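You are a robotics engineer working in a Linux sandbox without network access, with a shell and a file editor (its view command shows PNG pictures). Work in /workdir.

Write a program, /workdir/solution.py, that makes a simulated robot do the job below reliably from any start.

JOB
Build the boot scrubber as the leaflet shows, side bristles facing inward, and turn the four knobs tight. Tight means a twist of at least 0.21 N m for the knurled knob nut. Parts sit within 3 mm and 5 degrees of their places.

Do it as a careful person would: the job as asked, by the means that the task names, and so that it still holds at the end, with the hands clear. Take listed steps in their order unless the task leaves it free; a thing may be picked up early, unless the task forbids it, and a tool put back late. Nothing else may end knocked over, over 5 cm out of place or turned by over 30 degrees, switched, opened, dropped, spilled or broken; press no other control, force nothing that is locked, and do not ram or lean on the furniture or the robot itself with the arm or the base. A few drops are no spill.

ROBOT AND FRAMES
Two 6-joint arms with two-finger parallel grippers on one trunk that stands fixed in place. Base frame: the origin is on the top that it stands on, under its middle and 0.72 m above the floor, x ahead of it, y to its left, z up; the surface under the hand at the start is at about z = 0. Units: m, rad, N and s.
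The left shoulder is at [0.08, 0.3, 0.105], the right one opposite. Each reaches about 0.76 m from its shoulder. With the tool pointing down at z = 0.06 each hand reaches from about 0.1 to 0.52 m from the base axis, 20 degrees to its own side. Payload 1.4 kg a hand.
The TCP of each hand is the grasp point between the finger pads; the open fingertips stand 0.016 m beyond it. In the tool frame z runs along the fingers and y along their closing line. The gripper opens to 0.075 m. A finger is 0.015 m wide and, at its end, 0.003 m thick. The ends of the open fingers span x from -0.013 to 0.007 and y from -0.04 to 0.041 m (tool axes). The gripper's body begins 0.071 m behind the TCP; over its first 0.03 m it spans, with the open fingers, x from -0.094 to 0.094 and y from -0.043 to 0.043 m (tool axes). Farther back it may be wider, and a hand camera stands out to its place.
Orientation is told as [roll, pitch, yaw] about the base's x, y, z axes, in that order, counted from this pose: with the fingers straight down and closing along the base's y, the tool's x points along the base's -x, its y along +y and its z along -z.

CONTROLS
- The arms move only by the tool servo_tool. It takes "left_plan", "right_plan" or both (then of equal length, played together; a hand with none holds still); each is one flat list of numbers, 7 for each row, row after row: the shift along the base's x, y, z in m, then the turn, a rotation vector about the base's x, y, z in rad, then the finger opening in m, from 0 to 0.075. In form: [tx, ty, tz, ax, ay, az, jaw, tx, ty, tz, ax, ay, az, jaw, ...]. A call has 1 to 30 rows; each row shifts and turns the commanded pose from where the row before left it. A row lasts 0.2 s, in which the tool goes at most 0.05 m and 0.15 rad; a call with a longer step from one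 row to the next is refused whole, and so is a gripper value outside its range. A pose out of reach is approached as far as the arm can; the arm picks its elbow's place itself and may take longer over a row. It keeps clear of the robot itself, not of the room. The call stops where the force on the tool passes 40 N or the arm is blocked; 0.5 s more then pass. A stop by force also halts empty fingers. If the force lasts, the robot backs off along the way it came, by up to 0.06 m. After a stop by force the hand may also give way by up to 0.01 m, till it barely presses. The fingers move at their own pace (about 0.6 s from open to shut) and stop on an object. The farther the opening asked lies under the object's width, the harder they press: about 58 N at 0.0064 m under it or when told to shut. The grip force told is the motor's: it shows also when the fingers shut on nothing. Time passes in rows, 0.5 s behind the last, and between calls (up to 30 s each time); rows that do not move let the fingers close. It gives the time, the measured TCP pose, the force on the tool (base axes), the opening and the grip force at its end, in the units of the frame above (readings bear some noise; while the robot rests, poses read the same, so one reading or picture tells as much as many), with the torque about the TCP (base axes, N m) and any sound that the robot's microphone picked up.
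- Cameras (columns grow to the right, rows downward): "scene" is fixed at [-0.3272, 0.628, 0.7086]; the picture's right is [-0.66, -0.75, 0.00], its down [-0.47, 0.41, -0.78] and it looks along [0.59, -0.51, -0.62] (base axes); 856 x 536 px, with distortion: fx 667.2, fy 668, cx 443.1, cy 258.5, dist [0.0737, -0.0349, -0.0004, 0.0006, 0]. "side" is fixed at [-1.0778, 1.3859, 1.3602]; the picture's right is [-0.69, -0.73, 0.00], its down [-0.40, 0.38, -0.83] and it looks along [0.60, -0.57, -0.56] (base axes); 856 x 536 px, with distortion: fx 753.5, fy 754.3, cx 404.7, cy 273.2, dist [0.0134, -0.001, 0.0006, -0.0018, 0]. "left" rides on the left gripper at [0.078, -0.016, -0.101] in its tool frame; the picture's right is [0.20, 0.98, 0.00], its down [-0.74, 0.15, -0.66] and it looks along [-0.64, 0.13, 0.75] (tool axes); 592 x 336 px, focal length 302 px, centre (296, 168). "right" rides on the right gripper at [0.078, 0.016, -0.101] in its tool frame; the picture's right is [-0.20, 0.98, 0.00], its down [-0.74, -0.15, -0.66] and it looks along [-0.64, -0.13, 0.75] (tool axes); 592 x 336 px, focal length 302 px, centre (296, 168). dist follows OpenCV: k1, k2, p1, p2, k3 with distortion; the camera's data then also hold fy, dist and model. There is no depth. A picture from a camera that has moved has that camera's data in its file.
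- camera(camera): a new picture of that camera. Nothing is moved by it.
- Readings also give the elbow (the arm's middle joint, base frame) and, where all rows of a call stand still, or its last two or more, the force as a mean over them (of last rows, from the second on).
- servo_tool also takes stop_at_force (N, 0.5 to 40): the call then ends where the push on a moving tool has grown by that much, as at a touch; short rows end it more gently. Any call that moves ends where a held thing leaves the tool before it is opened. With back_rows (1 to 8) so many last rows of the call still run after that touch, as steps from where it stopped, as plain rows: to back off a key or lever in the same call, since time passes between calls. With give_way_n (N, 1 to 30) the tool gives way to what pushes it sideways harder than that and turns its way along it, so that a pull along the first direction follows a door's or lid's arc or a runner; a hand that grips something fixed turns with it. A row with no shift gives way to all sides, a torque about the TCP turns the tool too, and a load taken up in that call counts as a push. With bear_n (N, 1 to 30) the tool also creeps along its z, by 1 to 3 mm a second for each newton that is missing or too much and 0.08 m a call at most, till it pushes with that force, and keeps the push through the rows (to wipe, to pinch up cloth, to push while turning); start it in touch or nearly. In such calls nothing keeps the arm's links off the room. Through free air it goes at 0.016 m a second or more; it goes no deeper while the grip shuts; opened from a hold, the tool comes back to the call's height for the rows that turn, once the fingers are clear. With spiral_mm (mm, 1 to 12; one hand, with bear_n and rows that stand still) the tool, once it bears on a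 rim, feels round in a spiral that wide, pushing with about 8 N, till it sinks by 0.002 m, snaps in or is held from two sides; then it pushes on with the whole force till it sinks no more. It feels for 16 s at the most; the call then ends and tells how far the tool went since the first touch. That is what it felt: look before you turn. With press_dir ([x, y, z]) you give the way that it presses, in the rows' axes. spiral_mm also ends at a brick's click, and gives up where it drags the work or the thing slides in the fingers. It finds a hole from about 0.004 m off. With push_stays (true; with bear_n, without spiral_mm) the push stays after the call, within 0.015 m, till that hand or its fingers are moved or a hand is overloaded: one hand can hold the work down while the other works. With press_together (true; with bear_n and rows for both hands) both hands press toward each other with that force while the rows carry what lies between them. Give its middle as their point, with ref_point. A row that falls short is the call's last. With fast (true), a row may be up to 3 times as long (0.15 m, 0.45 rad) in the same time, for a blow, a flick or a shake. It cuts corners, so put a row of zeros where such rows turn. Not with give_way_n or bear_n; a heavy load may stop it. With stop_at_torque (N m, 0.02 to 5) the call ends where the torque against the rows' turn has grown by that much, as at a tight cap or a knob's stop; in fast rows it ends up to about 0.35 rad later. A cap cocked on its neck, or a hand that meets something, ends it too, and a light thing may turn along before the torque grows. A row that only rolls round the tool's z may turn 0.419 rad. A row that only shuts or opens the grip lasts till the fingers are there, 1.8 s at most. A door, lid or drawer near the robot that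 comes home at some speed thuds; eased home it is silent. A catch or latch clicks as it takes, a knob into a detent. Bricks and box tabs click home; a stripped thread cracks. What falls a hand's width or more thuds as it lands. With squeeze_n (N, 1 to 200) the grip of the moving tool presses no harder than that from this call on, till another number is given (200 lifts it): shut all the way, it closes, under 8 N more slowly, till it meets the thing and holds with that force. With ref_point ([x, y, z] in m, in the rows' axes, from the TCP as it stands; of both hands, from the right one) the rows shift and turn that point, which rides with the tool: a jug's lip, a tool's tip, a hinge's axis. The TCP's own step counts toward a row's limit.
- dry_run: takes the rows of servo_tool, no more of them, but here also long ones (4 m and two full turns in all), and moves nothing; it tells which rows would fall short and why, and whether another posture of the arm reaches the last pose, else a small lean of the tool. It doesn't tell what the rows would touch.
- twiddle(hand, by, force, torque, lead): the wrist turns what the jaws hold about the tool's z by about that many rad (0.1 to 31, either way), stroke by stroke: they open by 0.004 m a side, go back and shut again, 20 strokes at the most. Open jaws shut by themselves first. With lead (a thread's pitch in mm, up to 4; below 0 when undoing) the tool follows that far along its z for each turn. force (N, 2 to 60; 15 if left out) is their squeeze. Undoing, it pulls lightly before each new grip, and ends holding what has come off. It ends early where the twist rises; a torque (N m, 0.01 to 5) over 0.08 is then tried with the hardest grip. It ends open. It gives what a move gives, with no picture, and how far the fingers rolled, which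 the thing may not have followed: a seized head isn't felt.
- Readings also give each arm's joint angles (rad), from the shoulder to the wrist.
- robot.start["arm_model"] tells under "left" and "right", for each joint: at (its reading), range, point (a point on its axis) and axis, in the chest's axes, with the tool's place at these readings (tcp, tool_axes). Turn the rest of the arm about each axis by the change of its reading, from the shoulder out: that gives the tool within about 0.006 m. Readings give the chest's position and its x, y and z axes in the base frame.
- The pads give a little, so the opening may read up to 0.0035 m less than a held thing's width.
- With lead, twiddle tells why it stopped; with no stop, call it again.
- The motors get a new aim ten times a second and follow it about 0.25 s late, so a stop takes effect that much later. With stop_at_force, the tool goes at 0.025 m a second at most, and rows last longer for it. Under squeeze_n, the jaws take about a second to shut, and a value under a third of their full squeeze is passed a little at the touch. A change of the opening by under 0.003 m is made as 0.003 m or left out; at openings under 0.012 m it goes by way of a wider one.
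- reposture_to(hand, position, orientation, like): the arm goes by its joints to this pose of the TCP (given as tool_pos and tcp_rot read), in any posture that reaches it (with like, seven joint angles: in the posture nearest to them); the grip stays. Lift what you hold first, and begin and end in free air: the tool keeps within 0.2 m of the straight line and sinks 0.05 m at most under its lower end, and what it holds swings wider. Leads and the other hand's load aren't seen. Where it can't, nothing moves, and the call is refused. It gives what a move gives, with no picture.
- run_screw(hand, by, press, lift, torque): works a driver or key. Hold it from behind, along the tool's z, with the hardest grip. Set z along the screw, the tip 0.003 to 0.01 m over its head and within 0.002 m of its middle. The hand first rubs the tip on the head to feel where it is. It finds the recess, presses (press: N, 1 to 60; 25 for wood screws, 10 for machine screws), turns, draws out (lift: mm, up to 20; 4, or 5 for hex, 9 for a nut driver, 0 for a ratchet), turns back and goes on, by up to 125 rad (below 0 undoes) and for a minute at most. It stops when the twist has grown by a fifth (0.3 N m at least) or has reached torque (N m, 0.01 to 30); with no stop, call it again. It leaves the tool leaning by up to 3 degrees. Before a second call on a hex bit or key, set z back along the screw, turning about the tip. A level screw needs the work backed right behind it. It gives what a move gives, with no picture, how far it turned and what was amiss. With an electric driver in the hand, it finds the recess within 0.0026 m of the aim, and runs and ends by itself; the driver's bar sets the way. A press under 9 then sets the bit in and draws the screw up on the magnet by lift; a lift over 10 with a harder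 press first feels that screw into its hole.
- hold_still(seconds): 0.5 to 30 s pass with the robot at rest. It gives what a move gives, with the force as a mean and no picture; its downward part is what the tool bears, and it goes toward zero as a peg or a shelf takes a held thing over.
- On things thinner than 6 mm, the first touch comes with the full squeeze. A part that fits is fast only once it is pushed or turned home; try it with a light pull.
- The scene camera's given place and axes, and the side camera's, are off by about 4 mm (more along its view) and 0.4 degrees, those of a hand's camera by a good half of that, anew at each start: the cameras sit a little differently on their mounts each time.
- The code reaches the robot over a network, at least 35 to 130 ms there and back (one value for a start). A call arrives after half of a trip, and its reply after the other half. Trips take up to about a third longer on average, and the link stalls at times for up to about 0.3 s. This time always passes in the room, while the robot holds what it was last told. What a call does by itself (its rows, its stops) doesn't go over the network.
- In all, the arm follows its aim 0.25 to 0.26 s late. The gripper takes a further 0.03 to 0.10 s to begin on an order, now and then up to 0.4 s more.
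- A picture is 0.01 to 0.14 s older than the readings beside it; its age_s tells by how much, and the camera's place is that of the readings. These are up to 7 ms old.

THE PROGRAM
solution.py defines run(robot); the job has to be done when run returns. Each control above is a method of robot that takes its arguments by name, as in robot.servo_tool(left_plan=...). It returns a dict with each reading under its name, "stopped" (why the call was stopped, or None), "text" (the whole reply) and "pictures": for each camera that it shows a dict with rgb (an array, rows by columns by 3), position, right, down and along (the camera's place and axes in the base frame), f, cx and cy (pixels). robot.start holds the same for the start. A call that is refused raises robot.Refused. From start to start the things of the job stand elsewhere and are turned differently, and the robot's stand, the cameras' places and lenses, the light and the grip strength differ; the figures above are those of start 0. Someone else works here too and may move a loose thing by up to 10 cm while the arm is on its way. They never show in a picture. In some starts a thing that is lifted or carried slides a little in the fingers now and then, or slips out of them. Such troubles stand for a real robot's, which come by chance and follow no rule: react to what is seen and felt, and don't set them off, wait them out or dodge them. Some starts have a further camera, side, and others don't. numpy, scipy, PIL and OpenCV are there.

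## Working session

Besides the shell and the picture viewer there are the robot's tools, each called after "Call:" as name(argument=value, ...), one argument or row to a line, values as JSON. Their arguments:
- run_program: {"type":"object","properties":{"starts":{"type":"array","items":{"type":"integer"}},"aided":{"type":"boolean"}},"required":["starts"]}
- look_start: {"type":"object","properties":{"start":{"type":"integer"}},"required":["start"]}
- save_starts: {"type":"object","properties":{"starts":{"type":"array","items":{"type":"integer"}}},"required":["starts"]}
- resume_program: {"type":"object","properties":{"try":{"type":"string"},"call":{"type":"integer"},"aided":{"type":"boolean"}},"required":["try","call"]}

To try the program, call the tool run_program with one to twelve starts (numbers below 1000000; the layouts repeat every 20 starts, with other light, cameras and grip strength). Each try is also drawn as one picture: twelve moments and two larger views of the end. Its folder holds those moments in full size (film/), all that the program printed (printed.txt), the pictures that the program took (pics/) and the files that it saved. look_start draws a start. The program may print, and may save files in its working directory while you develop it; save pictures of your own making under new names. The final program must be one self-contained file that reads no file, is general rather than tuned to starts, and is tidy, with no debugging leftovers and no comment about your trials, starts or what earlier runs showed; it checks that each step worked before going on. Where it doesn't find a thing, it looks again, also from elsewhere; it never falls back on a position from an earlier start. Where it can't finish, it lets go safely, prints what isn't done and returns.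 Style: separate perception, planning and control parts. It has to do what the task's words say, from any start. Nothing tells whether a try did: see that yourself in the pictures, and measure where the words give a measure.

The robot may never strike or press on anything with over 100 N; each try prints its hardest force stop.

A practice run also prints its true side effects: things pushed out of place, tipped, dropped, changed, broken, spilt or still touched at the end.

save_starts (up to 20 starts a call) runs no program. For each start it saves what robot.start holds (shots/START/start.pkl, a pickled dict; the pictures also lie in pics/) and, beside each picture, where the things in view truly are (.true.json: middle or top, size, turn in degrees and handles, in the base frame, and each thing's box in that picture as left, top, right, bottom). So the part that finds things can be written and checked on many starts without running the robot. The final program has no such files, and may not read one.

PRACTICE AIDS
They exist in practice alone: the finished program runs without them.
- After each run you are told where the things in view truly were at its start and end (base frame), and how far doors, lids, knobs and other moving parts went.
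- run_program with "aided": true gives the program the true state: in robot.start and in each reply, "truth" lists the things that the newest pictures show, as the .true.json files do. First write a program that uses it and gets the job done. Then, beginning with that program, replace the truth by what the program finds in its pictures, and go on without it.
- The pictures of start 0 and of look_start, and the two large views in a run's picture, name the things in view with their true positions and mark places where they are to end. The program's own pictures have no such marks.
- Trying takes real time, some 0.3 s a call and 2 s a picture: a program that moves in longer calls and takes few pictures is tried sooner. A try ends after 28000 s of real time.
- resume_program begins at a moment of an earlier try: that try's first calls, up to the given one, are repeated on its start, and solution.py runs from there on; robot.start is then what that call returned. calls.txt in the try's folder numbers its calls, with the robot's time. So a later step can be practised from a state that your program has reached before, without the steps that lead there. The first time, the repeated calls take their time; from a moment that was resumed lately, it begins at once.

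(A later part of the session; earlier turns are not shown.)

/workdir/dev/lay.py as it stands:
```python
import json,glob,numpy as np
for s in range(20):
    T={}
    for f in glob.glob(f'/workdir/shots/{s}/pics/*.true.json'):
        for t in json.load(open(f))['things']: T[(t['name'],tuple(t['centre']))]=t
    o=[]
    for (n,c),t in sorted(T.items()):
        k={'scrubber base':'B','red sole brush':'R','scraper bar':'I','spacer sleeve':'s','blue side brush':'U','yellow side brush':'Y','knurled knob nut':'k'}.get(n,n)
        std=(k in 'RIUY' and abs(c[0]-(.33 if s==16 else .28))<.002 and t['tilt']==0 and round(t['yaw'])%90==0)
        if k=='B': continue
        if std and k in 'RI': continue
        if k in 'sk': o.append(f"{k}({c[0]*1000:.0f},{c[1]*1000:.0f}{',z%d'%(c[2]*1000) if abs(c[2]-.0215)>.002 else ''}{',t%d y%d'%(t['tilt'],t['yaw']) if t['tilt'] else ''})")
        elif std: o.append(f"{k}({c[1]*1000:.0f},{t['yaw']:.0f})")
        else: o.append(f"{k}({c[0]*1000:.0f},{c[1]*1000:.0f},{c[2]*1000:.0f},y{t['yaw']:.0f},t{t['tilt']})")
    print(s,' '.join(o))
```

```bash
cd /workdir; cat src/d_kit.py src/f_plan.py
```

```text
# =============================================================================
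# The kit: how its parts lie, how they can be held, and where they go
# =============================================================================

@dataclass(eq=False)
class Grasp:
    pose: np.ndarray        # of the tool, in the part's frame
    width: float
    cost: float = 0.0
    precise: bool = True    # whether the part can be fitted when it is held so


@dataclass(eq=False)
class Rest:
    """A way to lie on a level top."""
    pose: np.ndarray
    headings: np.ndarray    # those that look different
    leans: tuple = ()       # (axis, degrees) by which the part may be off when it is let go to lie so


@dataclass(eq=False)
class Kind:
    name: str
    shape: Shape
    rests: list
    symmetries: np.ndarray
    grasps: list
    seats: list             # poses in the frame of the scrubber's base
    holes: np.ndarray       # where the studs enter
    phases: tuple = ()      # of a round part: turns about its axis to try in fits

    @property
    def marks(self):
        """The points by which the part is lined up."""
        return self.holes if len(self.holes) else np.array([[-0.1, 0, 0], [0.1, 0, 0]])

    @property
    def entry(self):
        """The height at which the part first meets the scrubber."""
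        return STUD_TOP * MM if len(self.holes) else RIB_TOP * MM


@dataclass(eq=False)
class Part:
    kind: Kind
    pose: np.ndarray
    fitted: bool = False
    tight: bool = False

    @property
    def body(self):
        return self.kind.shape, self.pose

    @property
    def middle(self):
        return carry(self.pose, self.kind.shape.middle)


def rest(shape, axis, degrees, period, step, leans=()):
    tipped = turn(axis, degrees * DEG)
    pose = frame(-np.r_[carry(tipped, shape.middle)[:2], carry(tipped, shape.corners)[:, 2].min()]) @ tipped
    return Rest(pose, np.arange(0, period, step) * DEG, leans)


def grasps(point, depth, width, tilts, cost=0.0, roll=0, spin=0, precise=True):
    """Grasps with the fingertips `depth` beyond a point (mm), tilted about their closing line (degrees).

    Without roll and spin they come from above and close along y, with the camera towards -x.
    """
    centre = frame(np.multiply(point, MM)) @ turn(X_AXIS, roll * DEG) @ turn(UP, spin * DEG)
    return [Grasp(centre @ turn(Y_AXIS, -tilt * DEG) @ frame(axes=TOOL_DOWN) @ shift(z=depth * MM - FINGERTIP),
                  width * MM, cost + 0.4 * min(abs(tilt) / 45, 1) ** 2, precise) for tilt in tilts]


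def spins(step):
    return np.array([turn(UP, angle * DEG) for angle in range(0, 360, step)])


def on_studs(height):
    return [shift(x * MM, y * MM, height * MM) for x, y in STUDS]


def righting(point, width, roll):
    """Grasps on a long part that has fallen over, by which it can be tipped."""
    return [grasp for spin in (0, 180) for x in (-25, 25)
            for grasp in grasps(np.add(point, (x, 0, 0)), 8, width, (0, 20), 1, roll, spin, precise=False)]


def side_brush(name, shape, height):
    holds = [grasp for spin, sign in ((0, -1), (180, 1)) for x, cost in ((0, 0.4), (20, 0.1), (40, 0))
             for grasp in grasps((sign * x, 14, 20), 9, 52, LONG_TILTS, cost, spin=spin)]
    holds += [grasp for spin in (0, 180) for grasp in grasps((0, 14, 22), 6, 52, (0, 12, 25), 0.7, spin=spin)]
    return Kind(
        f"{name} side brush", shape,
        [rest(shape, X_AXIS, 0, 360, 3, (*LEVEL, (X_AXIS, 38), (X_AXIS, -45))), rest(shape, X_AXIS, 90, 180, 3),
         rest(shape, X_AXIS, -90, 180, 3)], np.array([np.eye(4), turn_about(shape.middle, Y_AXIS * np.pi)]),
        holds + righting((0, 30, 16), 24, -90) + righting((0, -2, 16), 32, 90),
        [level(0, y * MM, height * MM, yaw) for y, yaw in ((-100, 0), (100, np.pi))],
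        np.array([[-85, 0, 0], [85, 0, 0]]) * MM)


LONG_TILTS = (-25, -12, 0, 12, 22, 32, 40)
ROUND_TILTS = (-90, -65, -52, -45, -36, -25, -12, 0, 12, 25, 36, 45, 52, 65, 90)
LEVEL = ((X_AXIS, 0),)
NEARLY_LEVEL = (*LEVEL, (Y_AXIS, 9), (Y_AXIS, -9))
TOPPLING = (*LEVEL, (X_AXIS, 42), (X_AXIS, 48))

SOLE = Kind(
    "red sole brush", SOLE_BRUSH,
    [rest(SOLE_BRUSH, X_AXIS, 0, 180, 3, TOPPLING), rest(SOLE_BRUSH, X_AXIS, 90, 360, 3, TOPPLING[1:]),
     rest(SOLE_BRUSH, X_AXIS, 180, 180, 3)], spins(180),
    [grasp for x, cost in ((-30, 0), (0, 0), (30, 0.4)) for grasp in grasps((x, 0, 29), 9, 31, LONG_TILTS, cost)]
    + righting((0, 12, 20), 40, -90) + righting((0, 0, 5), 40, 180),
    [shift(0, y * MM, 10 * MM) for y in (-50, 0, 50)], np.zeros((0, 3)))
BAR = Kind(
    "scraper bar", SCRAPER_BAR,
    [rest(SCRAPER_BAR, X_AXIS, 0, 180, 2, TOPPLING), rest(SCRAPER_BAR, X_AXIS, 113, 360, 3),
     rest(SCRAPER_BAR, X_AXIS, 22, 360, 3)], spins(180),
    [grasp for x, cost in ((-50, 0), (-28, 0.2), (0, 0.7)) for grasp in grasps((x, 0, 19), 8, 3, LONG_TILTS, cost)]
    + [grasp for spin in (0, 180) for grasp in grasps((0, 7, 1.7), 4, 3.4, (0,), 1, roll=-90, spin=spin, precise=False)],
    [level(x * MM, 0, 26 * MM, np.pi / 2) for x in (85, -85)], np.array([[-100, 0, 0], [100, 0, 0]]) * MM)
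SPACER = Kind(
    "sleeve", SLEEVE, [rest(SLEEVE, X_AXIS, 0, 1, 1, NEARLY_LEVEL), rest(SLEEVE, Y_AXIS, 90, 180, 15, LEVEL)],
    np.concatenate([spins(15), spins(15) @ turn_about(SLEEVE.middle, Y_AXIS * np.pi)]),
    grasps((0, 0, 14), 9, 20, ROUND_TILTS[3:-3]) + grasps((0, 0, 18), 6, 20, (-12, 0, 12), 0.5)
    + grasps((0, 0, 12), 4, 20, (-65, -52, -45, 45, 52, 65), 0.3)
    + [grasp for y in (4, 6.5) for grasp in grasps((0, y, 12), 4, 24, (0,), y / 8, roll=-90, precise=False)],
    on_studs(30), np.zeros((1, 3)), phases=(0,))
BLUE_SIDE, YELLOW_SIDE = side_brush("blue", BLUE_BRUSH, 54), side_brush("yellow", YELLOW_BRUSH, 86)
NUT = Kind(
    "knob", KNOB,
    [rest(KNOB, X_AXIS, 0, 60, 15, NEARLY_LEVEL), rest(KNOB, Y_AXIS, 90, 360, 20, (*LEVEL, (Y_AXIS, 15), (Y_AXIS, -15))), rest(KNOB, Y_AXIS, 180, 60, 15),
     rest(KNOB, Y_AXIS, 65, 360, 20)], spins(15),
    grasps((0, 0, 20), 9, 32, ROUND_TILTS[3:-3]) + grasps((0, 0, 20), 5, 32, ROUND_TILTS, 0.4, precise=False)
    + grasps((0, 0, 4.5), 5, 18, (-142, -135, -128, 128, 135, 142, 180), 0.5, precise=False),
    on_studs(118), np.zeros((1, 3)), phases=(0, 20 * DEG, -20 * DEG))
KINDS = (SOLE, BAR, SPACER, BLUE_SIDE, YELLOW_SIDE, NUT)       # in the leaflet's order


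# =============================================================================
# Planning: free room, routes and places to look from
# =============================================================================

class Terrain:
    """The heights of bodies over the bench. What is free stays free when it rises."""

    CELL = 2 * MM
    LOW, HIGH = np.array([-0.25, -0.75]), np.array([0.7, 0.75])
    MARGINS = np.array([0, 2, 4, 6, 10, 14, 20, 30]) * MM

    def __init__(self, bodies):
        self.size = np.round((self.HIGH - self.LOW) / self.CELL).astype(int)
        heights = np.full(self.size, -1, np.float32)
        for shape, pose in bodies:
            for solid in shape.bodies:
                cells = np.clip((carry(pose, solid.corners)[:, :2] - self.LOW) / self.CELL, 0, self.size - 1).astype(int)
                window = tuple(slice(low, high + 1) for low, high in zip(cells.min(0), cells.max(0)))
                x, y = (low + (index[..., None] + 0.5) * self.CELL for low, index in zip(self.LOW, np.ogrid[window]))
                a, b, c, d = (solid.planes @ inverse(pose)).T
                c = np.where(np.abs(c) < 1e-6, 1e-6, c)
                levels = -(a * x + b * y + d) / c
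                top, bottom = levels[..., c > 0].min(-1), levels[..., c < 0].max(-1)
                heights[window] = np.maximum(heights[window], np.where(top > bottom, top, -1))
        kernels = itertools.cycle([cv2.getStructuringElement(kind, (3, 3)) for kind in (cv2.MORPH_RECT, cv2.MORPH_CROSS)])
        self.maps = [heights]
        for width in np.diff(self.MARGINS):
            for _ in range(round(width / self.CELL)):
                heights = cv2.dilate(heights, next(kernels))
            self.maps.append(heights)
        self.maps = np.reshape(self.maps, (len(self.maps), -1))

    def room(self, poses, points):
        """For each pose: the least room, up to the widest margin, that the points it carries have."""
        rooms = np.full(len(poses), self.MARGINS[-1])
        for first in range(0, len(poses), 200):
            x, y, z = carry_all(poses[first:first + 200], points).transpose(1, 0, 2)
            rows, columns = (np.clip(((place - np.float32(low)) / self.CELL).astype(np.int32), 0, size - 1)
                             for place, low, size in zip((x, y), self.LOW, self.size))
            cells = rows * self.size[1] + columns
            near = np.nonzero(z - self.maps[-1][cells] < self.MARGINS[-1])
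            spare = np.minimum(z[near] - self.maps[:, cells[near]], self.MARGINS[:, None]).max(0)
            np.minimum.at(rooms, first + near[0], spare)
        return rooms


class Scene:
    """What is known of the things on the bench."""

    def __init__(self, feet):
        self.fixtures = [(MAST, np.eye(4)), (WALLS, np.eye(4)), *[(ARM_FOOT, shift(*foot[:2])) for foot in feet]]
        self.base, self.leaflet = None, None
        self.parts = []
        self.vacant = []        # places (x, y) on the boards from which big parts have been taken
        self.phantoms = []      # bodies of parts that a closer look didn't show

    @property
    def marks(self):
        """Points along the edges of the base."""
        return carry(self.base, BASE.points[::12])

    def bodies(self, *without):
        standing = [(BASE, self.base), (LEAFLET, self.leaflet)] if self.base is not None else []
        return self.fixtures + standing + [part.body for part in self.parts if part not in without]

    def terrain(self, *without):
        return Terrain(self.bodies(*without))

    def move_base(self, pose):
        for part in self.parts:
            if part.fitted:
                part.pose = pose @ inverse(self.base) @ part.pose
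        self.base = pose

    def loose(self, kind):
        return [part for part in self.parts if part.kind is kind and not part.fitted]

    def open_seats(self, kind):
        taken = [part.middle for part in self.parts if part.kind is kind and part.fitted]
        seats = [self.base @ seat for seat in kind.seats]
        return [seat for seat in seats if all(np.linalg.norm(carry(seat, kind.shape.middle) - at) > 0.02 for at in taken)]

    def missing(self):
        counts = {kind: len(kind.seats) - sum(part.kind is kind for part in self.parts) for kind in KINDS}
        return {kind: count for kind, count in counts.items() if count > 0}


def lowest(poses, points):
    return (poses[:, 2, :3] @ points.T).min(1) + poses[:, 2, 3]


def drawn_back(tools, distance):
    """Tool poses moved as nearly upward as the plane of the pads allows."""
    closing, moved = tools[..., :3, 1], tools.copy()
    moved[..., :3, 3] += distance * unit(UP - closing[..., 2:] * closing)
    return moved


class Reach:
    """Where one arm can put its hand, and how it gets there."""

    PACE = np.array([0.12, 0.12, 0.12, 0.14, 0.14, 0.14])     # rad of each joint in a row
    CRUISING_HEIGHT = 0.045

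    def __init__(self, calibration, mount, view):
        """`mount` is the camera's pose in the tool's frame, and `view` one of its views with the fingers open."""
        self.calibration, self.mount, self.view = calibration, mount, view
        self.clear = cv2.erode(view.clear, np.ones((21, 21)), borderValue=0)
        self.body = np.vstack([PALM.skin[PALM.skin[:, 2] > -0.135], WRIST.bodies[0].skin(18 * MM), carry(mount, CAMERA.skin)])
        self.corners = np.vstack([PALM.corners, WRIST.corners, carry(mount, CAMERA.corners)])
        self.high = calibration.solve(shift(0.25, 0, 0.2) @ frame(calibration.chain.foot) @ turn(Y_AXIS, -25 * DEG)
                                      @ frame(axes=TOOL_DOWN))[0]
        self.random = np.random.default_rng(0)
        self.lookouts = self.scatter(50000)

    def hand(self, opening):
        """Points all over the hand, in the tool's frame."""
        return np.vstack([self.body, *[carry(pose, shape.skin) for shape, pose in fingers(np.eye(4), opening)]])

    def scatter(self, count):
        """Those of so many random poses, well above the bench, that the tool reaches with ease."""
        bearing, radius, height, yaw, lean, towards = self.random.uniform(
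            (-1.4, 0.12, 0.09, -np.pi, 0, -np.pi), (1.4, 0.52, 0.3, np.pi, 1.0, np.pi), (count, 6)).T
        poses = np.tile(np.eye(4), (count, 1, 1))
        leaning = Rotation.from_rotvec(lean[:, None] * np.c_[np.cos(towards), np.sin(towards), 0 * lean])
        poses[:, :3, :3] = (leaning * Rotation.from_rotvec(yaw[:, None] * UP)).as_matrix() @ TOOL_DOWN
        poses[:, :2, 3] = self.calibration.chain.foot[:2] + radius[:, None] * np.c_[np.cos(bearing), np.sin(bearing)]
        poses[:, 2, 3] = height
        return poses[(self.calibration.solve(poses)[1] > 0.25) & (lowest(poses, self.corners) > 0.1)]

    def effort(self, start, ends):
        """About how many rows it takes from one set of joint angles to others."""
        return np.abs((ends - start) / self.PACE).max(-1)

    def strain(self, tools, opening, terrain, floor=0.0, slack=4 * MM):
        """What it costs to have the hand at each pose: infinitely much where it can't be there."""
        tips = np.vstack([carry(pose, shape.corners) for shape, pose in fingers(np.eye(4), opening)])
        able = np.flatnonzero((lowest(tools, tips) > floor) & (lowest(tools, self.corners) > floor + 6 * MM))
        ease = self.calibration.solve(tools[able])[1]
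        able, ease, points = able[ease > 0.04], ease[ease > 0.04], self.hand(opening)
        room = terrain.room(tools[able], points[::7])
        close = (room > 0) & (room < terrain.MARGINS[-1])
        room[close] = terrain.room(tools[able[close]], points)
        costs = np.full(len(tools), np.inf)
        costs[able] = np.where(room > 1.5 * MM, 6 * np.exp(-room / slack) + 2 * np.exp(-ease / 0.07), np.inf)
        return costs + 2 * np.maximum(np.linalg.norm(tools[:, :2, 3] - self.calibration.chain.foot[:2], axis=1) - 0.35, 0)

    def hover(self, tool, least, most):
        """The tool drawn back from what it straddles by as much as it reaches with ease."""
        poses = np.array([drawn_back(tool, distance) for distance in np.linspace(most, least, 8)])
        return poses[np.argmax(np.minimum(self.calibration.solve(poses)[1], 0.15))]

    def above(self, tool, points, terrain):
        """The tool raised till the points on the hand are clear of everything, or as nearly as it reaches."""
        poses = np.array([shift(z=height) @ tool for height in np.arange(0, 0.16, 0.004)])
        poses = poses[:1 + np.cumprod(self.calibration.solve(poses[1:])[1] > 0).sum()]
        return poses[np.argmax(np.minimum(terrain.room(poses, points), 0.0139))]

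    def route(self, start, goal, points, terrain, margin=0.02):
        """Tool poses that lead from joint angles to a pose, keeping the points on the hand clear; None if none do."""
        end = self.calibration.solve(goal)[0]

        def raised(joints, share):
            return joints + share * (self.high - joints) * [0, 1, 1, 1, 1, 0]

        def rooms(path):
            poses = np.array([self.calibration.tool(joints) for joints in path])
            return poses, np.minimum(terrain.room(poses, points), lowest(poses, points) - self.CRUISING_HEIGHT)

        def length(stops):
            return sum(self.effort(a, b) + 0.01 * np.abs(b - a).sum() for a, b in zip(stops, stops[1:]))

        shares = (0, 0.25, 0.5, 1)
        options = [[start, raised(start, a), raised(end, b), end] for a in shares for b in shares]
        for first, second in self.calibration.solve(self.random.choice(self.lookouts, (60, 2)))[0]:
            options += [[start, first, end], [start, raised(start, 0.5), second, raised(end, 0.5), end]]
        at_ends = rooms([start, end])[1] - 0.003
        best, least_want = None, margin - 0.006
        for stops in sorted(options[:16], key=length) + sorted(options[16:], key=length):
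            path = np.vstack([np.linspace(a, b, int(1.5 * self.effort(a, b)) + 2)[1:] for a, b in zip(stops, stops[1:])])
            poses, room = rooms(path)
            away = np.array([self.effort(start, path), self.effort(end, path)])
            needed = np.minimum(margin, (at_ends[:, None] + 0.002 * away).min(0))
            want = (needed - room).max()
            if want < least_want and (room >= np.minimum(needed, 0.004)).all():
                best, least_want = [*poses[:-1], goal], want
            if least_want <= 0:
                break
        return best

    def sights(self, tools, points):
        """How well the camera shows each point when the tool is at each pose."""
        cameras = tools @ self.mount
        x, y, depth = carry_all(np.linalg.inv(cameras), points).transpose(1, 0, 2)
        pixels = self.view.centre + self.view.focal * np.stack([x, y], -1) / np.maximum(depth, 1e-3)[..., None]
        distance = np.sqrt(x ** 2 + y ** 2 + depth ** 2)
        steepness = (cameras[:, 2, 3, None] - points[:, 2]) / distance
        quality = np.clip(steepness * 2.5 - 1.1, 0, 1) * np.clip(1.9 - distance / 0.28, 0, 1)
        return sample(self.clear, np.clip(pixels, -9, 999)) * quality

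    def best_lookouts(self, merits, terrain, margin, count=1):
        """The indices of the best lookouts that have room."""
        order = np.argsort(-merits)[:300]
        return order[terrain.room(self.lookouts[order], self.hand(OPEN)) >= margin][:count]
```

```bash
cd /workdir; cat src/g_transfer.py dev/harness.py dev/nt.sh; python dev/lay.py
```

```text
# =============================================================================
# Planning: how a part gets from where it lies to its seat
# =============================================================================

TAKE_GAP, RELEASE_GAP = 6 * MM, 4 * MM      # between each open finger and the part
STAGE_EDGE = 0.155                          # the bench nearer than this is bare, and parts can be set down on it
STAGE_SPOTS = [(0.12, y) for y in (-0.15, -0.08, 0, 0.08, 0.15)] + [(x, y) for x in (0.045, 0.075) for y in (-0.125, 0.125)]
SLACK = 1.7 * MM                            # how far off a hand may be that holds a part on its seat
KNOB_OPENING = 0.044
FIRST_TURN = 90 * DEG                       # that a knob must get before it is let go


@dataclass
class Stop:
    """A hand at a part: the part's pose in the labelling that goes with the grasp, and the tool's."""
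    cost: float
    pose: np.ndarray = None
    tool: np.ndarray = None
    seat: np.ndarray = None
    topples: bool = False


class Transfer:
    """Finds the cheapest chain of grasps that brings a part to a seat, by way of the bare bench if need be."""

    SET_DOWN_COST = 3.0
    DROPS = np.array([0, 10, 20, 30]) * MM      # that a part may slide down its studs by itself
    WOBBLES = (0, 12 * DEG, -12 * DEG)          # off the part's own axes, which the closing fingers put right

    def __init__(self, kind, scene, terrain):
        self.kind, self.scene, self.terrain = kind, scene, terrain
        self.seats = np.array(scene.open_seats(kind))
        self.stages, self.remaining, self.puts = [], None, {}

    def seating(self, reach, grasp):
        """The best way to fit the part when it is held so."""
        kind, best = self.kind, Stop(np.inf)
        if not grasp.precise:
            return best

        def strain(poses):
            return reach.strain(poses @ grasp.pose, grasp.width + 2 * RELEASE_GAP, self.terrain, slack=SLACK)

        poses = (self.seats[:, None] @ kind.symmetries).reshape(-1, 4, 4)
        above = kind.entry - self.seats[0, 2, 3]
        drops = [above] if kind is NUT else self.DROPS if len(kind.holes) else [0]
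        path = [shift(z=above + (0.012 if len(kind.holes) else 0.05)) @ poses]
        if kind is NUT:
            path += [shift(z=above) @ poses @ turn(UP, -FIRST_TURN * share) for share in (0.5, 1)]
        costs = np.max([strain(stage) for stage in path], 0)
        costs += 1.2 * np.exp(-reach.sights(shift(z=above) @ poses @ grasp.pose, self.scene.marks).mean(1) / 0.05)
        able = np.flatnonzero(np.isfinite(costs))
        for drop in drops if len(able) else ():
            raised = shift(z=drop) @ poses[able]
            totals = costs[able] + strain(raised) + 35 * (drop - drops[0])
            index = totals.argmin()
            if totals[index] < best.cost:
                seat = self.seats[able[index] // len(kind.symmetries)]
                best = Stop(totals[index], raised[index], raised[index] @ grasp.pose, seat)
        return best

    def takings(self, reach, grasp, poses, terrain, floor, wobbles=(0,)):
        """The costs (poses, ways) of taking a part at each pose, and for each way its labelling and tool pose.

        The poses must differ only in place and heading.
        """
        labels = np.tile(self.kind.symmetries, (len(wobbles), 1, 1))
        extra = 5 * np.abs(np.repeat(wobbles, len(self.kind.symmetries)))
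        holds = np.concatenate([self.kind.symmetries @ grasp.pose @ turn_about(10 * MM * UP, X_AXIS * wobble)
                                for wobble in wobbles])
        _, closing, along, _ = (poses[0, 2] @ holds).T
        fair = (along < -0.6) & (np.abs(closing) < 0.5)
        if not fair.any():
            return np.full((len(poses), 1), np.inf), None, None
        labels, holds, extra = labels[fair], holds[fair], extra[fair]
        tools = (poses[:, None] @ holds).reshape(-1, 4, 4)
        opening = grasp.width + 2 * TAKE_GAP
        costs = reach.strain(tools, opening, terrain, floor) + 2 * np.abs(tools[:, 2, 1])
        costs[reach.calibration.solve(drawn_back(tools, 0.045))[1] < 0.04] = np.inf
        return costs.reshape(len(poses), -1) + extra, labels, holds

    def taking(self, reach, grasp, part, terrain):
        """The best way to take a part with a grasp."""
        floor = max(lowest(part.pose[None], part.kind.shape.corners)[0] + 1 * MM,
                    BOARD_TOP - 1 * MM if part.middle[0] > STAGE_EDGE else 0)
        costs, labels, holds = self.takings(reach, grasp, part.pose[None], terrain, floor, self.WOBBLES)
        best = costs.argmin()
        if np.isinf(costs[0, best]):
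            return Stop(np.inf)
        return Stop(costs[0, best] + grasp.cost, part.pose @ labels[best], part.pose @ holds[best])

    def lay_out_stages(self):
        """For each way to lie, on the bench and on the boards: the poses that have room."""
        shape = self.kind.shape
        for way, (spots, floor) in itertools.product(self.kind.rests, ((STAGE_SPOTS, 0), (self.scene.vacant, BOARD_TOP))):
            if way.leans and len(spots):
                yaws = [0] if self.kind.phases and way is self.kind.rests[0] else np.arange(0, 360, 22.5) * DEG
                poses = np.array([level(x, y, floor, yaw) @ way.pose for x, y in spots for yaw in yaws])
                bare = (carry_all(poses, shape.corners)[:, 0].max(1) < STAGE_EDGE) | (floor > 0)
                poses = poses[bare & (self.terrain.room(poses, shape.skin) > 15 * MM)]
                if len(poses):
                    self.stages.append((way, poses, floor))

    def puttings(self, reach, grasp):
        """The ways to set the part down when it is held so: its poses and leans, the stages they lead to, their costs."""
        if (reach, grasp) not in self.puts:
            shape, first, found = self.kind.shape, 0, [(np.zeros((0, 4, 4)), [], np.zeros(0, int), [])]
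            for way, poses, floor in self.stages:
                for axis, degrees in way.leans:
                    leans = self.kind.symmetries @ turn_about(shape.middle, axis * degrees * DEG)
                    _, closing, along, _ = (poses[0, 2] @ leans @ grasp.pose).T
                    for lean in leans[(along < -0.6) & ((np.abs(closing) < 0.13) | (abs(degrees) > 30))]:
                        leaning = poses @ lean
                        leaning[:, 2, 3] += floor - lowest(leaning, shape.corners)
                        tools = leaning @ grasp.pose
                        costs = reach.strain(tools, grasp.width + 2 * RELEASE_GAP, self.terrain, floor + 1 * MM)
                        costs += abs(degrees) / 15 + 10 * np.maximum(0.11 - tools[:, 0, 3], 0)
                        costs[reach.calibration.solve(drawn_back(tools, 0.045))[1] < 0.04] = np.inf
                        found.append((leaning, [abs(degrees)] * len(poses), first + np.arange(len(poses)), costs + self.SET_DOWN_COST))
                first += len(poses)
            self.puts[reach, grasp] = [np.concatenate(column) for column in zip(*found)]
        return self.puts[reach, grasp]

    def putting(self, reach, grasp):
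        """The best way to set the part down, with all that is still to do then counted in."""
        poses, leans, stages, costs = self.puttings(reach, grasp)
        if not len(poses):
            return Stop(np.inf)
        totals = costs + self.remaining[stages]
        best = totals.argmin()
        return Stop(totals[best], poses[best], poses[best] @ grasp.pose, topples=leans[best] > 12)

    def rate_stages(self, seatings):
        """Works out what it costs to get the part from each stage to its seat, given the costs of seating it."""
        self.lay_out_stages()
        takes = {hold: np.concatenate([[], *[self.takings(*hold, poses, self.terrain, floor + 1 * MM)[0].min(1)
                                             for _, poses, floor in self.stages]]) + hold[1].cost for hold in seatings}
        onward = seatings
        for _ in range(4):
            self.remaining = np.min([takes[hold] + onward[hold] for hold in takes], 0)
            onward = {hold: min(cost, self.putting(*hold).cost) for hold, cost in seatings.items()}
        return onward

    def choose(self, reaches, parts, setbacks):
        """The part to take next, with the reach, the grasp and the stop to take it by; None if there is no way.

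        `setbacks` counts those that each part, and each pair of reach and grasp, have led to.
        """
        seatings = {hold: self.seating(*hold).cost for hold in itertools.product(reaches, self.kind.grasps)}
        picks = [(part, *hold, self.taking(*hold, part, terrain))
                 for part, terrain in zip(parts, map(self.scene.terrain, parts)) for hold in seatings]

        def best(onward):
            costs = [stop.cost + onward[reach, grasp] + 0.5 * (setbacks[part] + setbacks[reach, grasp])
                     for part, reach, grasp, stop in picks]
            return picks[np.argmin(costs)], min(costs)

        pick, self.cost = best(seatings)
        if self.cost > self.SET_DOWN_COST + 0.5:
            pick, self.cost = best(self.rate_stages(seatings))
        return pick if np.isfinite(self.cost) else None

    def destination(self, reach, grasp):
        """Where to bring the part now that it is held so."""
        stop = self.seating(reach, grasp)
        return stop if self.remaining is None else min(stop, self.putting(reach, grasp), key=lambda stop: stop.cost)

    def nearest_stage(self, reach, grasp):
        """The easiest way to be rid of the part that leaves it where it can be taken again."""
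        self.rate_stages({(reach, other): 0.0 for other in self.kind.grasps})
        return self.putting(reach, grasp)


@dataclass
class Stroke:
    """A clockwise turn of a knob by a hand that goes round with it."""
    reach: Reach
    grasp: Grasp
    first: float        # the knob's heading at the start
    angle: float


def longest_stroke(reaches, seat, terrain):
    """The best way to turn the knob above a seat."""
    step, best, merit = 7.5 * DEG, None, 0.0
    yaws = -np.arange(48) * step
    for reach, grasp in itertools.product(reaches, [grasp for grasp in NUT.grasps if grasp.precise]):
        tools = np.array([level(*seat[:3, 3], yaw) for yaw in yaws]) @ grasp.pose
        able = np.max([reach.strain(shift(z=z) @ tools, KNOB_OPENING, terrain, slack=SLACK) for z in (0, 0.014)], 0) < 1.2
        for first in np.flatnonzero(able & ~np.roll(able, 1)):
            angle = (np.argmin(np.roll(able, -first)) - 1) * step
            if angle / (1 + 1.5 * grasp.cost) > merit:
                best, merit = Stroke(reach, grasp, yaws[first], angle), angle / (1 + 1.5 * grasp.cost)
    return best



# ---- development harness (not part of the final program) ----
import pickle, time, traceback, os, glob, json
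np.set_printoptions(linewidth=200, suppress=True, precision=1)
SC = np.array([MM] * 3 + [DEG] * 3)
def note(*a):
    with open('notes.txt', 'a') as f: print(f'[{REC.n:4d} {REC.clock:6.1f} {time.process_time():4.0f}]', *a, file=f)
def describe(p):
    return f"{p.kind.name} {p.middle / MM} yaw {heading(p.pose) / DEG:.0f} tilt {np.arccos(np.clip(p.pose[2, 2], -1, 1)) / DEG:.0f}"
def jt(a):
    tool, pts, axes = a.calibration.chain.forward(a.joints)
    F, M = a.reading('wrist_force'), a.reading('wrist_torque')
    return np.round(((M + np.cross(tool[:3, 3] - pts, F)) * axes).sum(1), 2).tolist()
def strip(r):
    r = dict(r)
    if 'pictures' in r: r['pictures'] = {c: {k: v for k, v in P.items() if k != 'rgb'} for c, P in r['pictures'].items()}
    return r
class Recorder:
    def __init__(s, robot, start=None, n=0):
        global REC
        REC = s; s.robot = robot; s.start = start or robot.start; s.Refused = robot.Refused; s.n = n; s.clock = 0
        s.f = open('rec.pkl', 'wb'); pickle.dump(('start', {}, strip(s.start)), s.f)
        for i in range(n): pickle.dump(('skipped', {}, {}), s.f)
        s.f.flush()
    def __getattr__(s, name):
        def call(**kw):
            s.n += 1
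            try: r = getattr(s.robot, name)(**kw)
            except s.Refused as e:
                pickle.dump((name, kw, dict(refused=str(e))), s.f); s.f.flush(); note('REFUSED', e); raise
            s.clock = r.get('clock', s.clock)
            extra = [l for l in r['text'].split('\n') if l and not l.startswith(('left', 'right', 'clock', 'chest', 'head pan'))] if name != 'camera' else ''
            if extra: note('TEXT', extra)
            pickle.dump((name, kw, strip(r)), s.f); s.f.flush()
            return r
        return call
def state_of(b):
    sc = b.scene
    return dict(n=REC.n, readings=strip(b.link.readings), base=sc.base, leaflet=sc.leaflet, vacant=sc.vacant, interest=b.scout.interest,
                parts=[(KINDS.index(p.kind), p.pose, p.fitted, 0, p.tight) for p in sc.parts],
                arms=[(a.calibration.values, a.calibration.covariance, a.calibration.sightings, a.aim, a.jaw, a in b.scout.parked) for a in b.arms])
def restore(b, S):
    sc = b.scene; sc.base, sc.leaflet, sc.vacant, b.scout.interest = S['base'], S['leaflet'], S['vacant'], S['interest']
    b.link.readings = S['readings']
    for k, pose, fitted, staged, tight in S['parts']:
        sc.parts.append(Part(KINDS[k], pose, fitted, tight))
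    for a, (v, c, s, aim, jaw, parked) in zip(b.arms, S['arms']):
        a.calibration.values, a.calibration.covariance, a.calibration.sightings, a.aim, a.jaw = v, c, s, aim, jaw
        if parked: b.scout.parked.add(a)
def checkpoint(b):
    os.makedirs('ck', exist_ok=True); pickle.dump(state_of(b), open(f'ck/{REC.n}.pkl', 'wb')); note('checkpoint', REC.n)
    if os.path.exists('/workdir/dev/STOP'): raise SystemExit
_run, _Builder = run, Builder
def run(robot):
    global Builder
    try:
        if robot.start.get('clock', 0) > 0 or 'clock' not in robot.start:
            src, n = open('/workdir/dev/RESUME').read().split(); src = glob.glob(f'/workdir/runs/{src}*')[0]
            start = pickle.load(open(src + '/start.pkl', 'rb')); rec = Recorder(robot, start, int(n))
            b = _Builder(rec)
            restore(b, pickle.load(open(f'{src}/ck/{n}.pkl', 'rb'))); Builder = lambda robot: b
        else:
            rec = Recorder(robot)
        pickle.dump(rec.start, open('start.pkl', 'wb'))
        _run(rec); note('END')
    except BaseException:
        note('CRASH', traceback.format_exc())
#!/bin/bash
# nt.sh RUN [pattern to drop]: compact notes
for d in /workdir/runs/$1*; do echo "== $d"; grep -v "travel\|checkpoint\|  load\|   base\|  line\|  lower\|confirm\|skip\| down \|shut\|sight\|\] cal\|guess${2:+\\|$2}" $d/notes.txt | sed 's/^\[ *\([0-9]*\)[^]]*\]/\1/' | tr -s ' ' | cut -c1-${W:-170}; done
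0 U(-204,90) U(-124,-90) k(445,-202) k(445,-132) s(416,376) s(457,503) s(507,333,z9,t90 y-98) s(509,372,z9,t90 y93) Y(-364,90) Y(-284,-90)
1 U(-204,90) U(-124,-90) k(435,-150) k(445,-202) s(417,325) s(426,470) s(462,460) s(475,304) Y(-284,-90) Y(317,-447,21,y-124,t5)
2 U(-204,90) U(-124,-90) k(423,-119) k(445,-202) I(239,494,23,y171,t0) s(417,389) s(445,243) s(445,482) s(477,430) Y(-364,90) Y(-284,-90)
3 U(-204,90) U(-124,-90) k(445,-202) k(452,-104) s(411,313) s(416,253) s(462,486) s(485,338) Y(-364,90) Y(-284,-90)
4 U(-204,90) U(-124,-90) k(430,-152) k(445,-202) I(189,526,22,y162,t10) s(338,512) s(437,471) s(487,302) s(511,477,z9,t90 y-88) Y(212,-472,16,y-85,t0) Y(-284,-90)
5 U(258,-199,25,y-95,t0) U(-124,-90) k(440,-191) k(445,-132) s(419,266) s(445,303) s(450,405) s(470,484) Y(-284,-90) Y(370,-432,23,y-3,t4)
6 U(-204,90) U(-124,-90) k(437,-106) k(445,-202) I(264,420,23,y3,t0) I(415,482,23,y5,t0) s(224,490) s(458,244) s(471,426) s(479,323) Y(247,-431,19,y-96,t12) Y(-284,-90)
7 U(263,-208,25,y90,t0) U(263,-128,25,y-90,t0) k(428,-206) k(428,-136) R(263,229,29,y-90,t0) R(263,297,29,y-90,t0) R(263,365,29,y-90,t0) I(263,430,23,y0,t0) I(263,486,23,y0,t0) s(393,362) s(426,535,z9,t90 y-2) s(456,301) s(456,383) Y(262,-368,25,y90,t0) Y(262,-288,25,y-90,t0)
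8 U(-204,90) U(-124,-90) k(445,-202) k(445,-132) I(181,505,23,y167,t0) s(479,445) s(483,316) s(489,395) s(517,513,z9,t90 y103) Y(261,-433,23,y-29,t4) Y(-284,-90)
9 U(-204,90) U(-124,-90) k(445,-202) k(445,-132) R(235,367,29,y85,t0) I(261,524,22,y-27,t8) s(380,371) s(430,253) s(484,410) s(487,467) Y(-284,-90) Y(289,-443,22,y-155,t4)
10 U(-204,90) U(-124,-90) k(442,-117) k(445,-202) I(262,431,23,y-175,t0) s(418,326) s(449,219) s(464,492) s(482,314) Y(-364,90) Y(-284,-90)
11 U(-204,90) U(-124,-90) k(445,-202) k(445,-132) s(440,466) s(441,324) s(478,504) s(486,395) Y(258,-398,25,y110,t0) Y(-284,-90)
12 U(276,-205,25,y90,t0) U(277,-125,25,y-90,t0) k(441,-204) k(450,-158) I(246,525,21,y176,t24) s(433,468) s(459,244) s(483,312) s(483,416) Y(235,-421,23,y-55,t12) Y(276,-285,25,y-90,t0)
13 U(-204,90) U(-124,-90) k(421,-141) k(445,-202) I(193,511,23,y6,t0) s(381,476) s(420,254) s(423,350) s(511,381,z9,t90 y90) Y(255,-398,25,y61,t0) Y(-284,-90)
14 U(261,-207,25,y90,t0) U(262,-127,25,y-90,t0) k(432,-121) k(435,-190) R(265,230,29,y-90,t0) R(265,298,29,y-90,t0) R(266,366,29,y-90,t0) I(266,431,23,y0,t0) I(267,487,23,y0,t0) s(421,285) s(430,239) s(431,410) s(473,470) Y(260,-367,25,y90,t0) Y(260,-287,25,y-90,t0)
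15 U(272,-129,25,y-89,t0) U(273,-209,25,y91,t0) k(434,-109) k(438,-205) R(267,364,29,y-89,t0) R(268,228,29,y-89,t0) R(268,296,29,y-89,t0) I(217,548,7,y2,t113) I(266,429,23,y1,t0) s(413,333) s(425,260) s(435,510) s(505,462,z9,t90 y-90) Y(216,-454,19,y-77,t8) Y(274,-289,25,y-89,t0)
16 U(-204,90) U(-124,-90) k(487,-106) k(494,-180) s(469,323) s(495,243) s(526,465) s(533,315) Y(-364,90) Y(-284,-90)
17 U(-204,90) U(-124,-90) k(438,-139) k(445,-202) R(374,370,29,y90,t0) I(203,416,23,y-180,t0) I(271,517,23,y-146,t0) s(422,477) s(441,241) s(471,471) s(504,321,z9,t90 y88) Y(-284,-90) Y(366,-438,19,y-103,t9)
18 U(-204,90) U(-124,-90) k(420,-200) k(428,-139) s(449,484) s(467,338) s(489,380) s(505,490,z9,t90 y-88) Y(-284,-90) Y(332,-432,20,y-102,t10)
19 U(-204,90) U(-124,-90) k(445,-202) k(445,-132) I(321,502,23,y16,t0) s(425,271) s(464,316) s(468,515) s(473,413) Y(-284,-90) Y(440,-435,16,y85,t0)
```

Call:
run_program(
  starts=[1,2,5,9],
)

```text
start 1: the program ran to its end; ended at 1201 s after 763 calls; force stops 0; side effects: none; picture: runs/017_start1/film.png
truly, at the start (base frame, m): scrubber base middle [0.325, 0.058, 0.064], turned -90.0 degrees; red sole brush middle [0.28, 0.233, 0.029], turned -90.0 degrees; red sole brush middle [0.28, 0.301, 0.029], turned -90.0 degrees; red sole brush middle [0.28, 0.369, 0.029], turned -90.0 degrees; scraper bar middle [0.28, 0.434, 0.023], turned 0.0 degrees; scraper bar middle [0.28, 0.49, 0.023], turned 0.0 degrees; spacer sleeve middle [0.426, 0.47, 0.021], turned 81.0 degrees; spacer sleeve middle [0.475, 0.304, 0.021], turned 105.0 degrees; spacer sleeve middle [0.417, 0.325, 0.021], turned 88.0 degrees; spacer sleeve middle [0.462, 0.46, 0.021], turned 11.0 degrees; blue side brush middle [0.28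, -0.124, 0.025], turned -90.0 degrees; blue side brush middle [0.28, -0.204, 0.025], turned 90.0 degrees; yellow side brush middle [0.28, -0.284, 0.025], turned -90.0 degrees; yellow side brush middle [0.317, -0.447, 0.021], turned -124.0 degrees; knurled knob nut middle [0.435, -0.15, 0.022], turned 15.0 degrees; knurled knob nut middle [0.445, -0.202, 0.022], turned -90.0 degrees
truly, at the end (base frame, m): scrubber base middle [0.325, 0.058, 0.064], turned -90.0 degrees; red sole brush middle [0.326, 0.008, 0.03], turned -90.0 degrees; red sole brush middle [0.325, 0.058, 0.03], turned -90.0 degrees; red sole brush middle [0.325, 0.108, 0.03], turned -90.0 degrees; scraper bar middle [0.24, 0.057, 0.043], turned -90.0 degrees; scraper bar middle [0.41, 0.059, 0.04], turned -90.0 degrees; spacer sleeve middle [0.24, -0.042, 0.041], turned 81.0 degrees; spacer sleeve middle [0.409, 0.158, 0.042], turned 101.0 degrees; spacer sleeve middle [0.24, 0.158, 0.049], turned 63.0 degrees; spacer sleeve middle [0.41, -0.042, 0.042], turned -64.0 degrees; blue side brush middle [0.325, 0.144, 0.074], turned -90.0 degrees; blue side brush middle [0.325, -0.028, 0.069], turned 90.0 degrees; yellow side brush middle [0.325, 0.143, 0.106], turned -90.0 degrees; yellow side brush middle [0.324, -0.029, 0.101], turned 90.0 degrees; knurled knob nut middle [0.435, -0.15, 0.022], turned 15.0 degrees; knurled knob nut middle [0.108, 0.079, 0.013], turned -120.0 degrees
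the base isn't where it was; trying again
the base isn't where it was; trying again
the base isn't where it was; trying again
Not done: the scrubber's base was lost from sight.

start 2: the program ran to its end; ended at 1180 s after 757 calls; force stops 0; side effects: none; picture: runs/017_start2/film.png
truly, at the start (base frame, m): scrubber base middle [0.325, 0.058, 0.064], turned -90.0 degrees; red sole brush middle [0.28, 0.233, 0.029], turned -90.0 degrees; red sole brush middle [0.28, 0.301, 0.029], turned -90.0 degrees; red sole brush middle [0.28, 0.369, 0.029], turned -90.0 degrees; scraper bar middle [0.28, 0.434, 0.023], turned 0.0 degrees; scraper bar middle [0.239, 0.494, 0.023], turned 171.0 degrees; spacer sleeve middle [0.445, 0.243, 0.021], turned -90.0 degrees; spacer sleeve middle [0.477, 0.43, 0.021], turned -166.0 degrees; spacer sleeve middle [0.445, 0.482, 0.021], turned 34.0 degrees; spacer sleeve middle [0.417, 0.389, 0.021], turned 116.0 degrees; blue side brush middle [0.28, -0.124, 0.025], turned -90.0 degrees; blue side brush middle [0.28, -0.204, 0.025], turned 90.0 degrees; yellow side brush middle [0.28, -0.284, 0.025], turned -90.0 degrees; yellow side brush middle [0.28, -0.364, 0.025], turned 90.0 degrees; knurled knob nut middle [0.423, -0.119, 0.022], turned 163.0 degrees; knurled knob nut middle [0.445, -0.202, 0.022], turned -90.0 degrees
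truly, at the end (base frame, m): scrubber base middle [0.325, 0.058, 0.064], turned -90.0 degrees; red sole brush middle [0.324, 0.108, 0.03], turned -90.0 degrees; red sole brush middle [0.325, 0.008, 0.03], turned -90.0 degrees; red sole brush middle [0.326, 0.058, 0.03], turned -90.0 degrees; scraper bar middle [0.41, 0.058, 0.041], turned -90.0 degrees; scraper bar middle [0.239, 0.058, 0.044], turned 90.0 degrees; spacer sleeve middle [0.411, -0.042, 0.042], turned -2.0 degrees; spacer sleeve middle [0.24, -0.042, 0.04], turned -110.0 degrees; spacer sleeve middle [0.41, 0.158, 0.044], turned -15.0 degrees; spacer sleeve middle [0.24, 0.158, 0.053], turned 84.0 degrees; blue side brush middle [0.325, 0.144, 0.076], turned -90.0 degrees; blue side brush middle [0.325, -0.028, 0.069], turned 90.0 degrees; yellow side brush middle [0.325, 0.144, 0.108], turned -90.0 degrees; yellow side brush middle [0.326, -0.029, 0.101], turned 90.0 degrees; knurled knob nut middle [0.423, -0.119, 0.022], turned 163.0 degrees; knurled knob nut middle [0.24, -0.042, 0.129], turned -176.0 degrees
not where it was seen: red sole brush; trying again
the base isn't where it was; trying again
Not done: the scrubber's base was lost from sight.

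start 5: the program ran to its end; ended at 324 s after 230 calls; force stops 0; side effects: bs sole0 is still touched; picture: runs/017_start5/film.png
truly, at the start (base frame, m): scrubber base middle [0.325, 0.058, 0.064], turned -90.0 degrees; red sole brush middle [0.28, 0.233, 0.029], turned -90.0 degrees; red sole brush middle [0.28, 0.301, 0.029], turned -90.0 degrees; red sole brush middle [0.28, 0.369, 0.029], turned -90.0 degrees; scraper bar middle [0.28, 0.434, 0.023], turned 0.0 degrees; scraper bar middle [0.28, 0.49, 0.023], turned 0.0 degrees; spacer sleeve middle [0.419, 0.266, 0.021], turned 1.0 degrees; spacer sleeve middle [0.445, 0.303, 0.021], turned -90.0 degrees; spacer sleeve middle [0.47, 0.484, 0.021], turned -43.0 degrees; spacer sleeve middle [0.45, 0.405, 0.021], turned 129.0 degrees; blue side brush middle [0.28, -0.124, 0.025], turned -90.0 degrees; blue side brush middle [0.258, -0.199, 0.025], turned -95.0 degrees; yellow side brush middle [0.28, -0.284, 0.025], turned -90.0 degrees; yellow side brush middle [0.37, -0.432, 0.023], turned -3.0 degrees; knurled knob nut middle [0.445, -0.132, 0.022], turned -90.0 degrees; knurled knob nut middle [0.44, -0.191, 0.022], turned 176.0 degrees
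truly, at the end (base frame, m): scrubber base middle [0.31, 0.094, 0.064], turned -98.0 degrees; red sole brush middle [0.205, 0.34, 0.131], turned -105.0 degrees; red sole brush middle [0.278, 0.321, 0.029], turned -93.0 degrees; red sole brush middle [0.136, -0.055, 0.02], turned -180.0 degrees; scraper bar middle [0.286, 0.454, 0.023], turned -3.0 degrees; scraper bar middle [0.289, 0.51, 0.023], turned -3.0 degrees; spacer sleeve middle [0.415, 0.279, 0.021], turned -3.0 degrees; spacer sleeve middle [0.443, 0.315, 0.021], turned -94.0 degrees; spacer sleeve middle [0.479, 0.494, 0.021], turned -46.0 degrees; spacer sleeve middle [0.454, 0.416, 0.021], turned 126.0 degrees; blue side brush middle [0.28, -0.124, 0.025], turned -90.0 degrees; blue side brush middle [0.258, -0.199, 0.025], turned -95.0 degrees; yellow side brush middle [0.28, -0.284, 0.025], turned -90.0 degrees; yellow side brush middle [0.37, -0.432, 0.023], turned -3.0 degrees; knurled knob nut middle [0.445, -0.132, 0.022], turned -90.0 degrees; knurled knob nut middle [0.44, -0.191, 0.022], turned 176.0 degrees
the red sole brush doesn't show in the fingers; trying again
the red sole brush doesn't go on; trying again
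the left arm was stopped: out of reach
the left arm was stopped: out of reach
the left arm was stopped: out of reach
the left arm was stopped: out of reach
Not done: the hands couldn't be freed.

start 9: the program ran to its end; ended at 3329 s after 1494 calls; force stops 0; side effects: none; picture: runs/017_start9/film.png
truly, at the start (base frame, m): scrubber base middle [0.325, 0.058, 0.064], turned -90.0 degrees; red sole brush middle [0.28, 0.233, 0.029], turned -90.0 degrees; red sole brush middle [0.28, 0.301, 0.029], turned -90.0 degrees; red sole brush middle [0.235, 0.367, 0.029], turned 85.0 degrees; scraper bar middle [0.28, 0.434, 0.023], turned 0.0 degrees; scraper bar middle [0.261, 0.524, 0.022], turned -27.0 degrees; spacer sleeve middle [0.484, 0.41, 0.021], turned 11.0 degrees; spacer sleeve middle [0.43, 0.253, 0.021], turned -134.0 degrees; spacer sleeve middle [0.487, 0.467, 0.021], turned -59.0 degrees; spacer sleeve middle [0.38, 0.371, 0.021], turned -128.0 degrees; blue side brush middle [0.28, -0.124, 0.025], turned -90.0 degrees; blue side brush middle [0.28, -0.204, 0.025], turned 90.0 degrees; yellow side brush middle [0.28, -0.284, 0.025], turned -90.0 degrees; yellow side brush middle [0.289, -0.443, 0.022], turned -155.0 degrees; knurled knob nut middle [0.445, -0.132, 0.022], turned -90.0 degrees; knurled knob nut middle [0.445, -0.202, 0.022], turned -90.0 degrees
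truly, at the end (base frame, m): scrubber base middle [0.325, 0.058, 0.064], turned -90.0 degrees; red sole brush middle [0.325, 0.108, 0.03], turned -90.0 degrees; red sole brush middle [0.326, 0.008, 0.03], turned -90.0 degrees; red sole brush middle [0.326, 0.058, 0.03], turned 90.0 degrees; scraper bar middle [0.28, 0.434, 0.023], turned 0.0 degrees; scraper bar middle [0.261, 0.524, 0.022], turned -27.0 degrees; spacer sleeve middle [0.484, 0.41, 0.021], turned 11.0 degrees; spacer sleeve middle [0.43, 0.253, 0.021], turned -134.0 degrees; spacer sleeve middle [0.487, 0.467, 0.021], turned -59.0 degrees; spacer sleeve middle [0.38, 0.371, 0.021], turned -128.0 degrees; blue side brush middle [0.28, -0.124, 0.025], turned -90.0 degrees; blue side brush middle [0.28, -0.204, 0.025], turned 90.0 degrees; yellow side brush middle [0.28, -0.284, 0.025], turned -90.0 degrees; yellow side brush middle [0.289, -0.443, 0.022], turned -155.0 degrees; knurled knob nut middle [0.445, -0.132, 0.022], turned -90.0 degrees; knurled knob nut middle [0.445, -0.202, 0.022], turned -90.0 degrees
the red sole brush isn't down on its seat; trying again
no way was found to take a red sole brush to its seat; trying again
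no way was found to take a red sole brush to its seat; trying again
no way was found to take a red sole brush to its seat; trying again
no way was found to take a red sole brush to its seat; trying again
no way was found to take a red sole brush to its seat; trying again
no way was found to take a red sole brush to its seat; trying again
no way was found to take a red sole brush to its seat; trying again
no way was found to take a red sole brush to its seat; trying again
no way was found to take a red sole brush to its seat; trying again
no way was found to take a red sole brush to its seat; trying again
no way was found to take a red sole brush to its seat; trying again
no way was found to take a red sole brush to its seat; trying again
no way was found to take a red sole brush to its seat; trying again
no way was found to take a red sole brush to its seat; trying again
no way was found to take a red sole brush to its seat; trying again
no way was found to take a red sole brush to its seat; trying again
no way was found to take a red sole brush to its seat; trying again
the red sole brush isn't in the fingers as it should be; trying again
no way was found to take a red sole brush to its seat; trying again
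no way was found to take a red sole brush to its seat; trying again
no way was found to take a red sole brush to its seat; trying again
no way was found to take a red sole brush to its seat; trying again
no way was found to take a red sole brush to its seat; trying again
no way was found to take a red sole brush to its seat; trying again
no way was found to take a red sole brush to its seat; trying again
no way was found to take a red sole brush to its seat; trying again
no way was found to take a red sole brush to its seat; trying again
the red sole brush isn't in the fingers as it should be; trying again
no way was found to take a red sole brush to its seat; trying again
no way was found to take a red sole brush to its seat; trying again
no way was found to take a red sole brush to its seat; trying again
no way was found to take a red sole brush to its seat; trying again
no way was found to take a red sole brush to its seat; trying again
Not done: the red sole brushs couldn't all be fitted.
```

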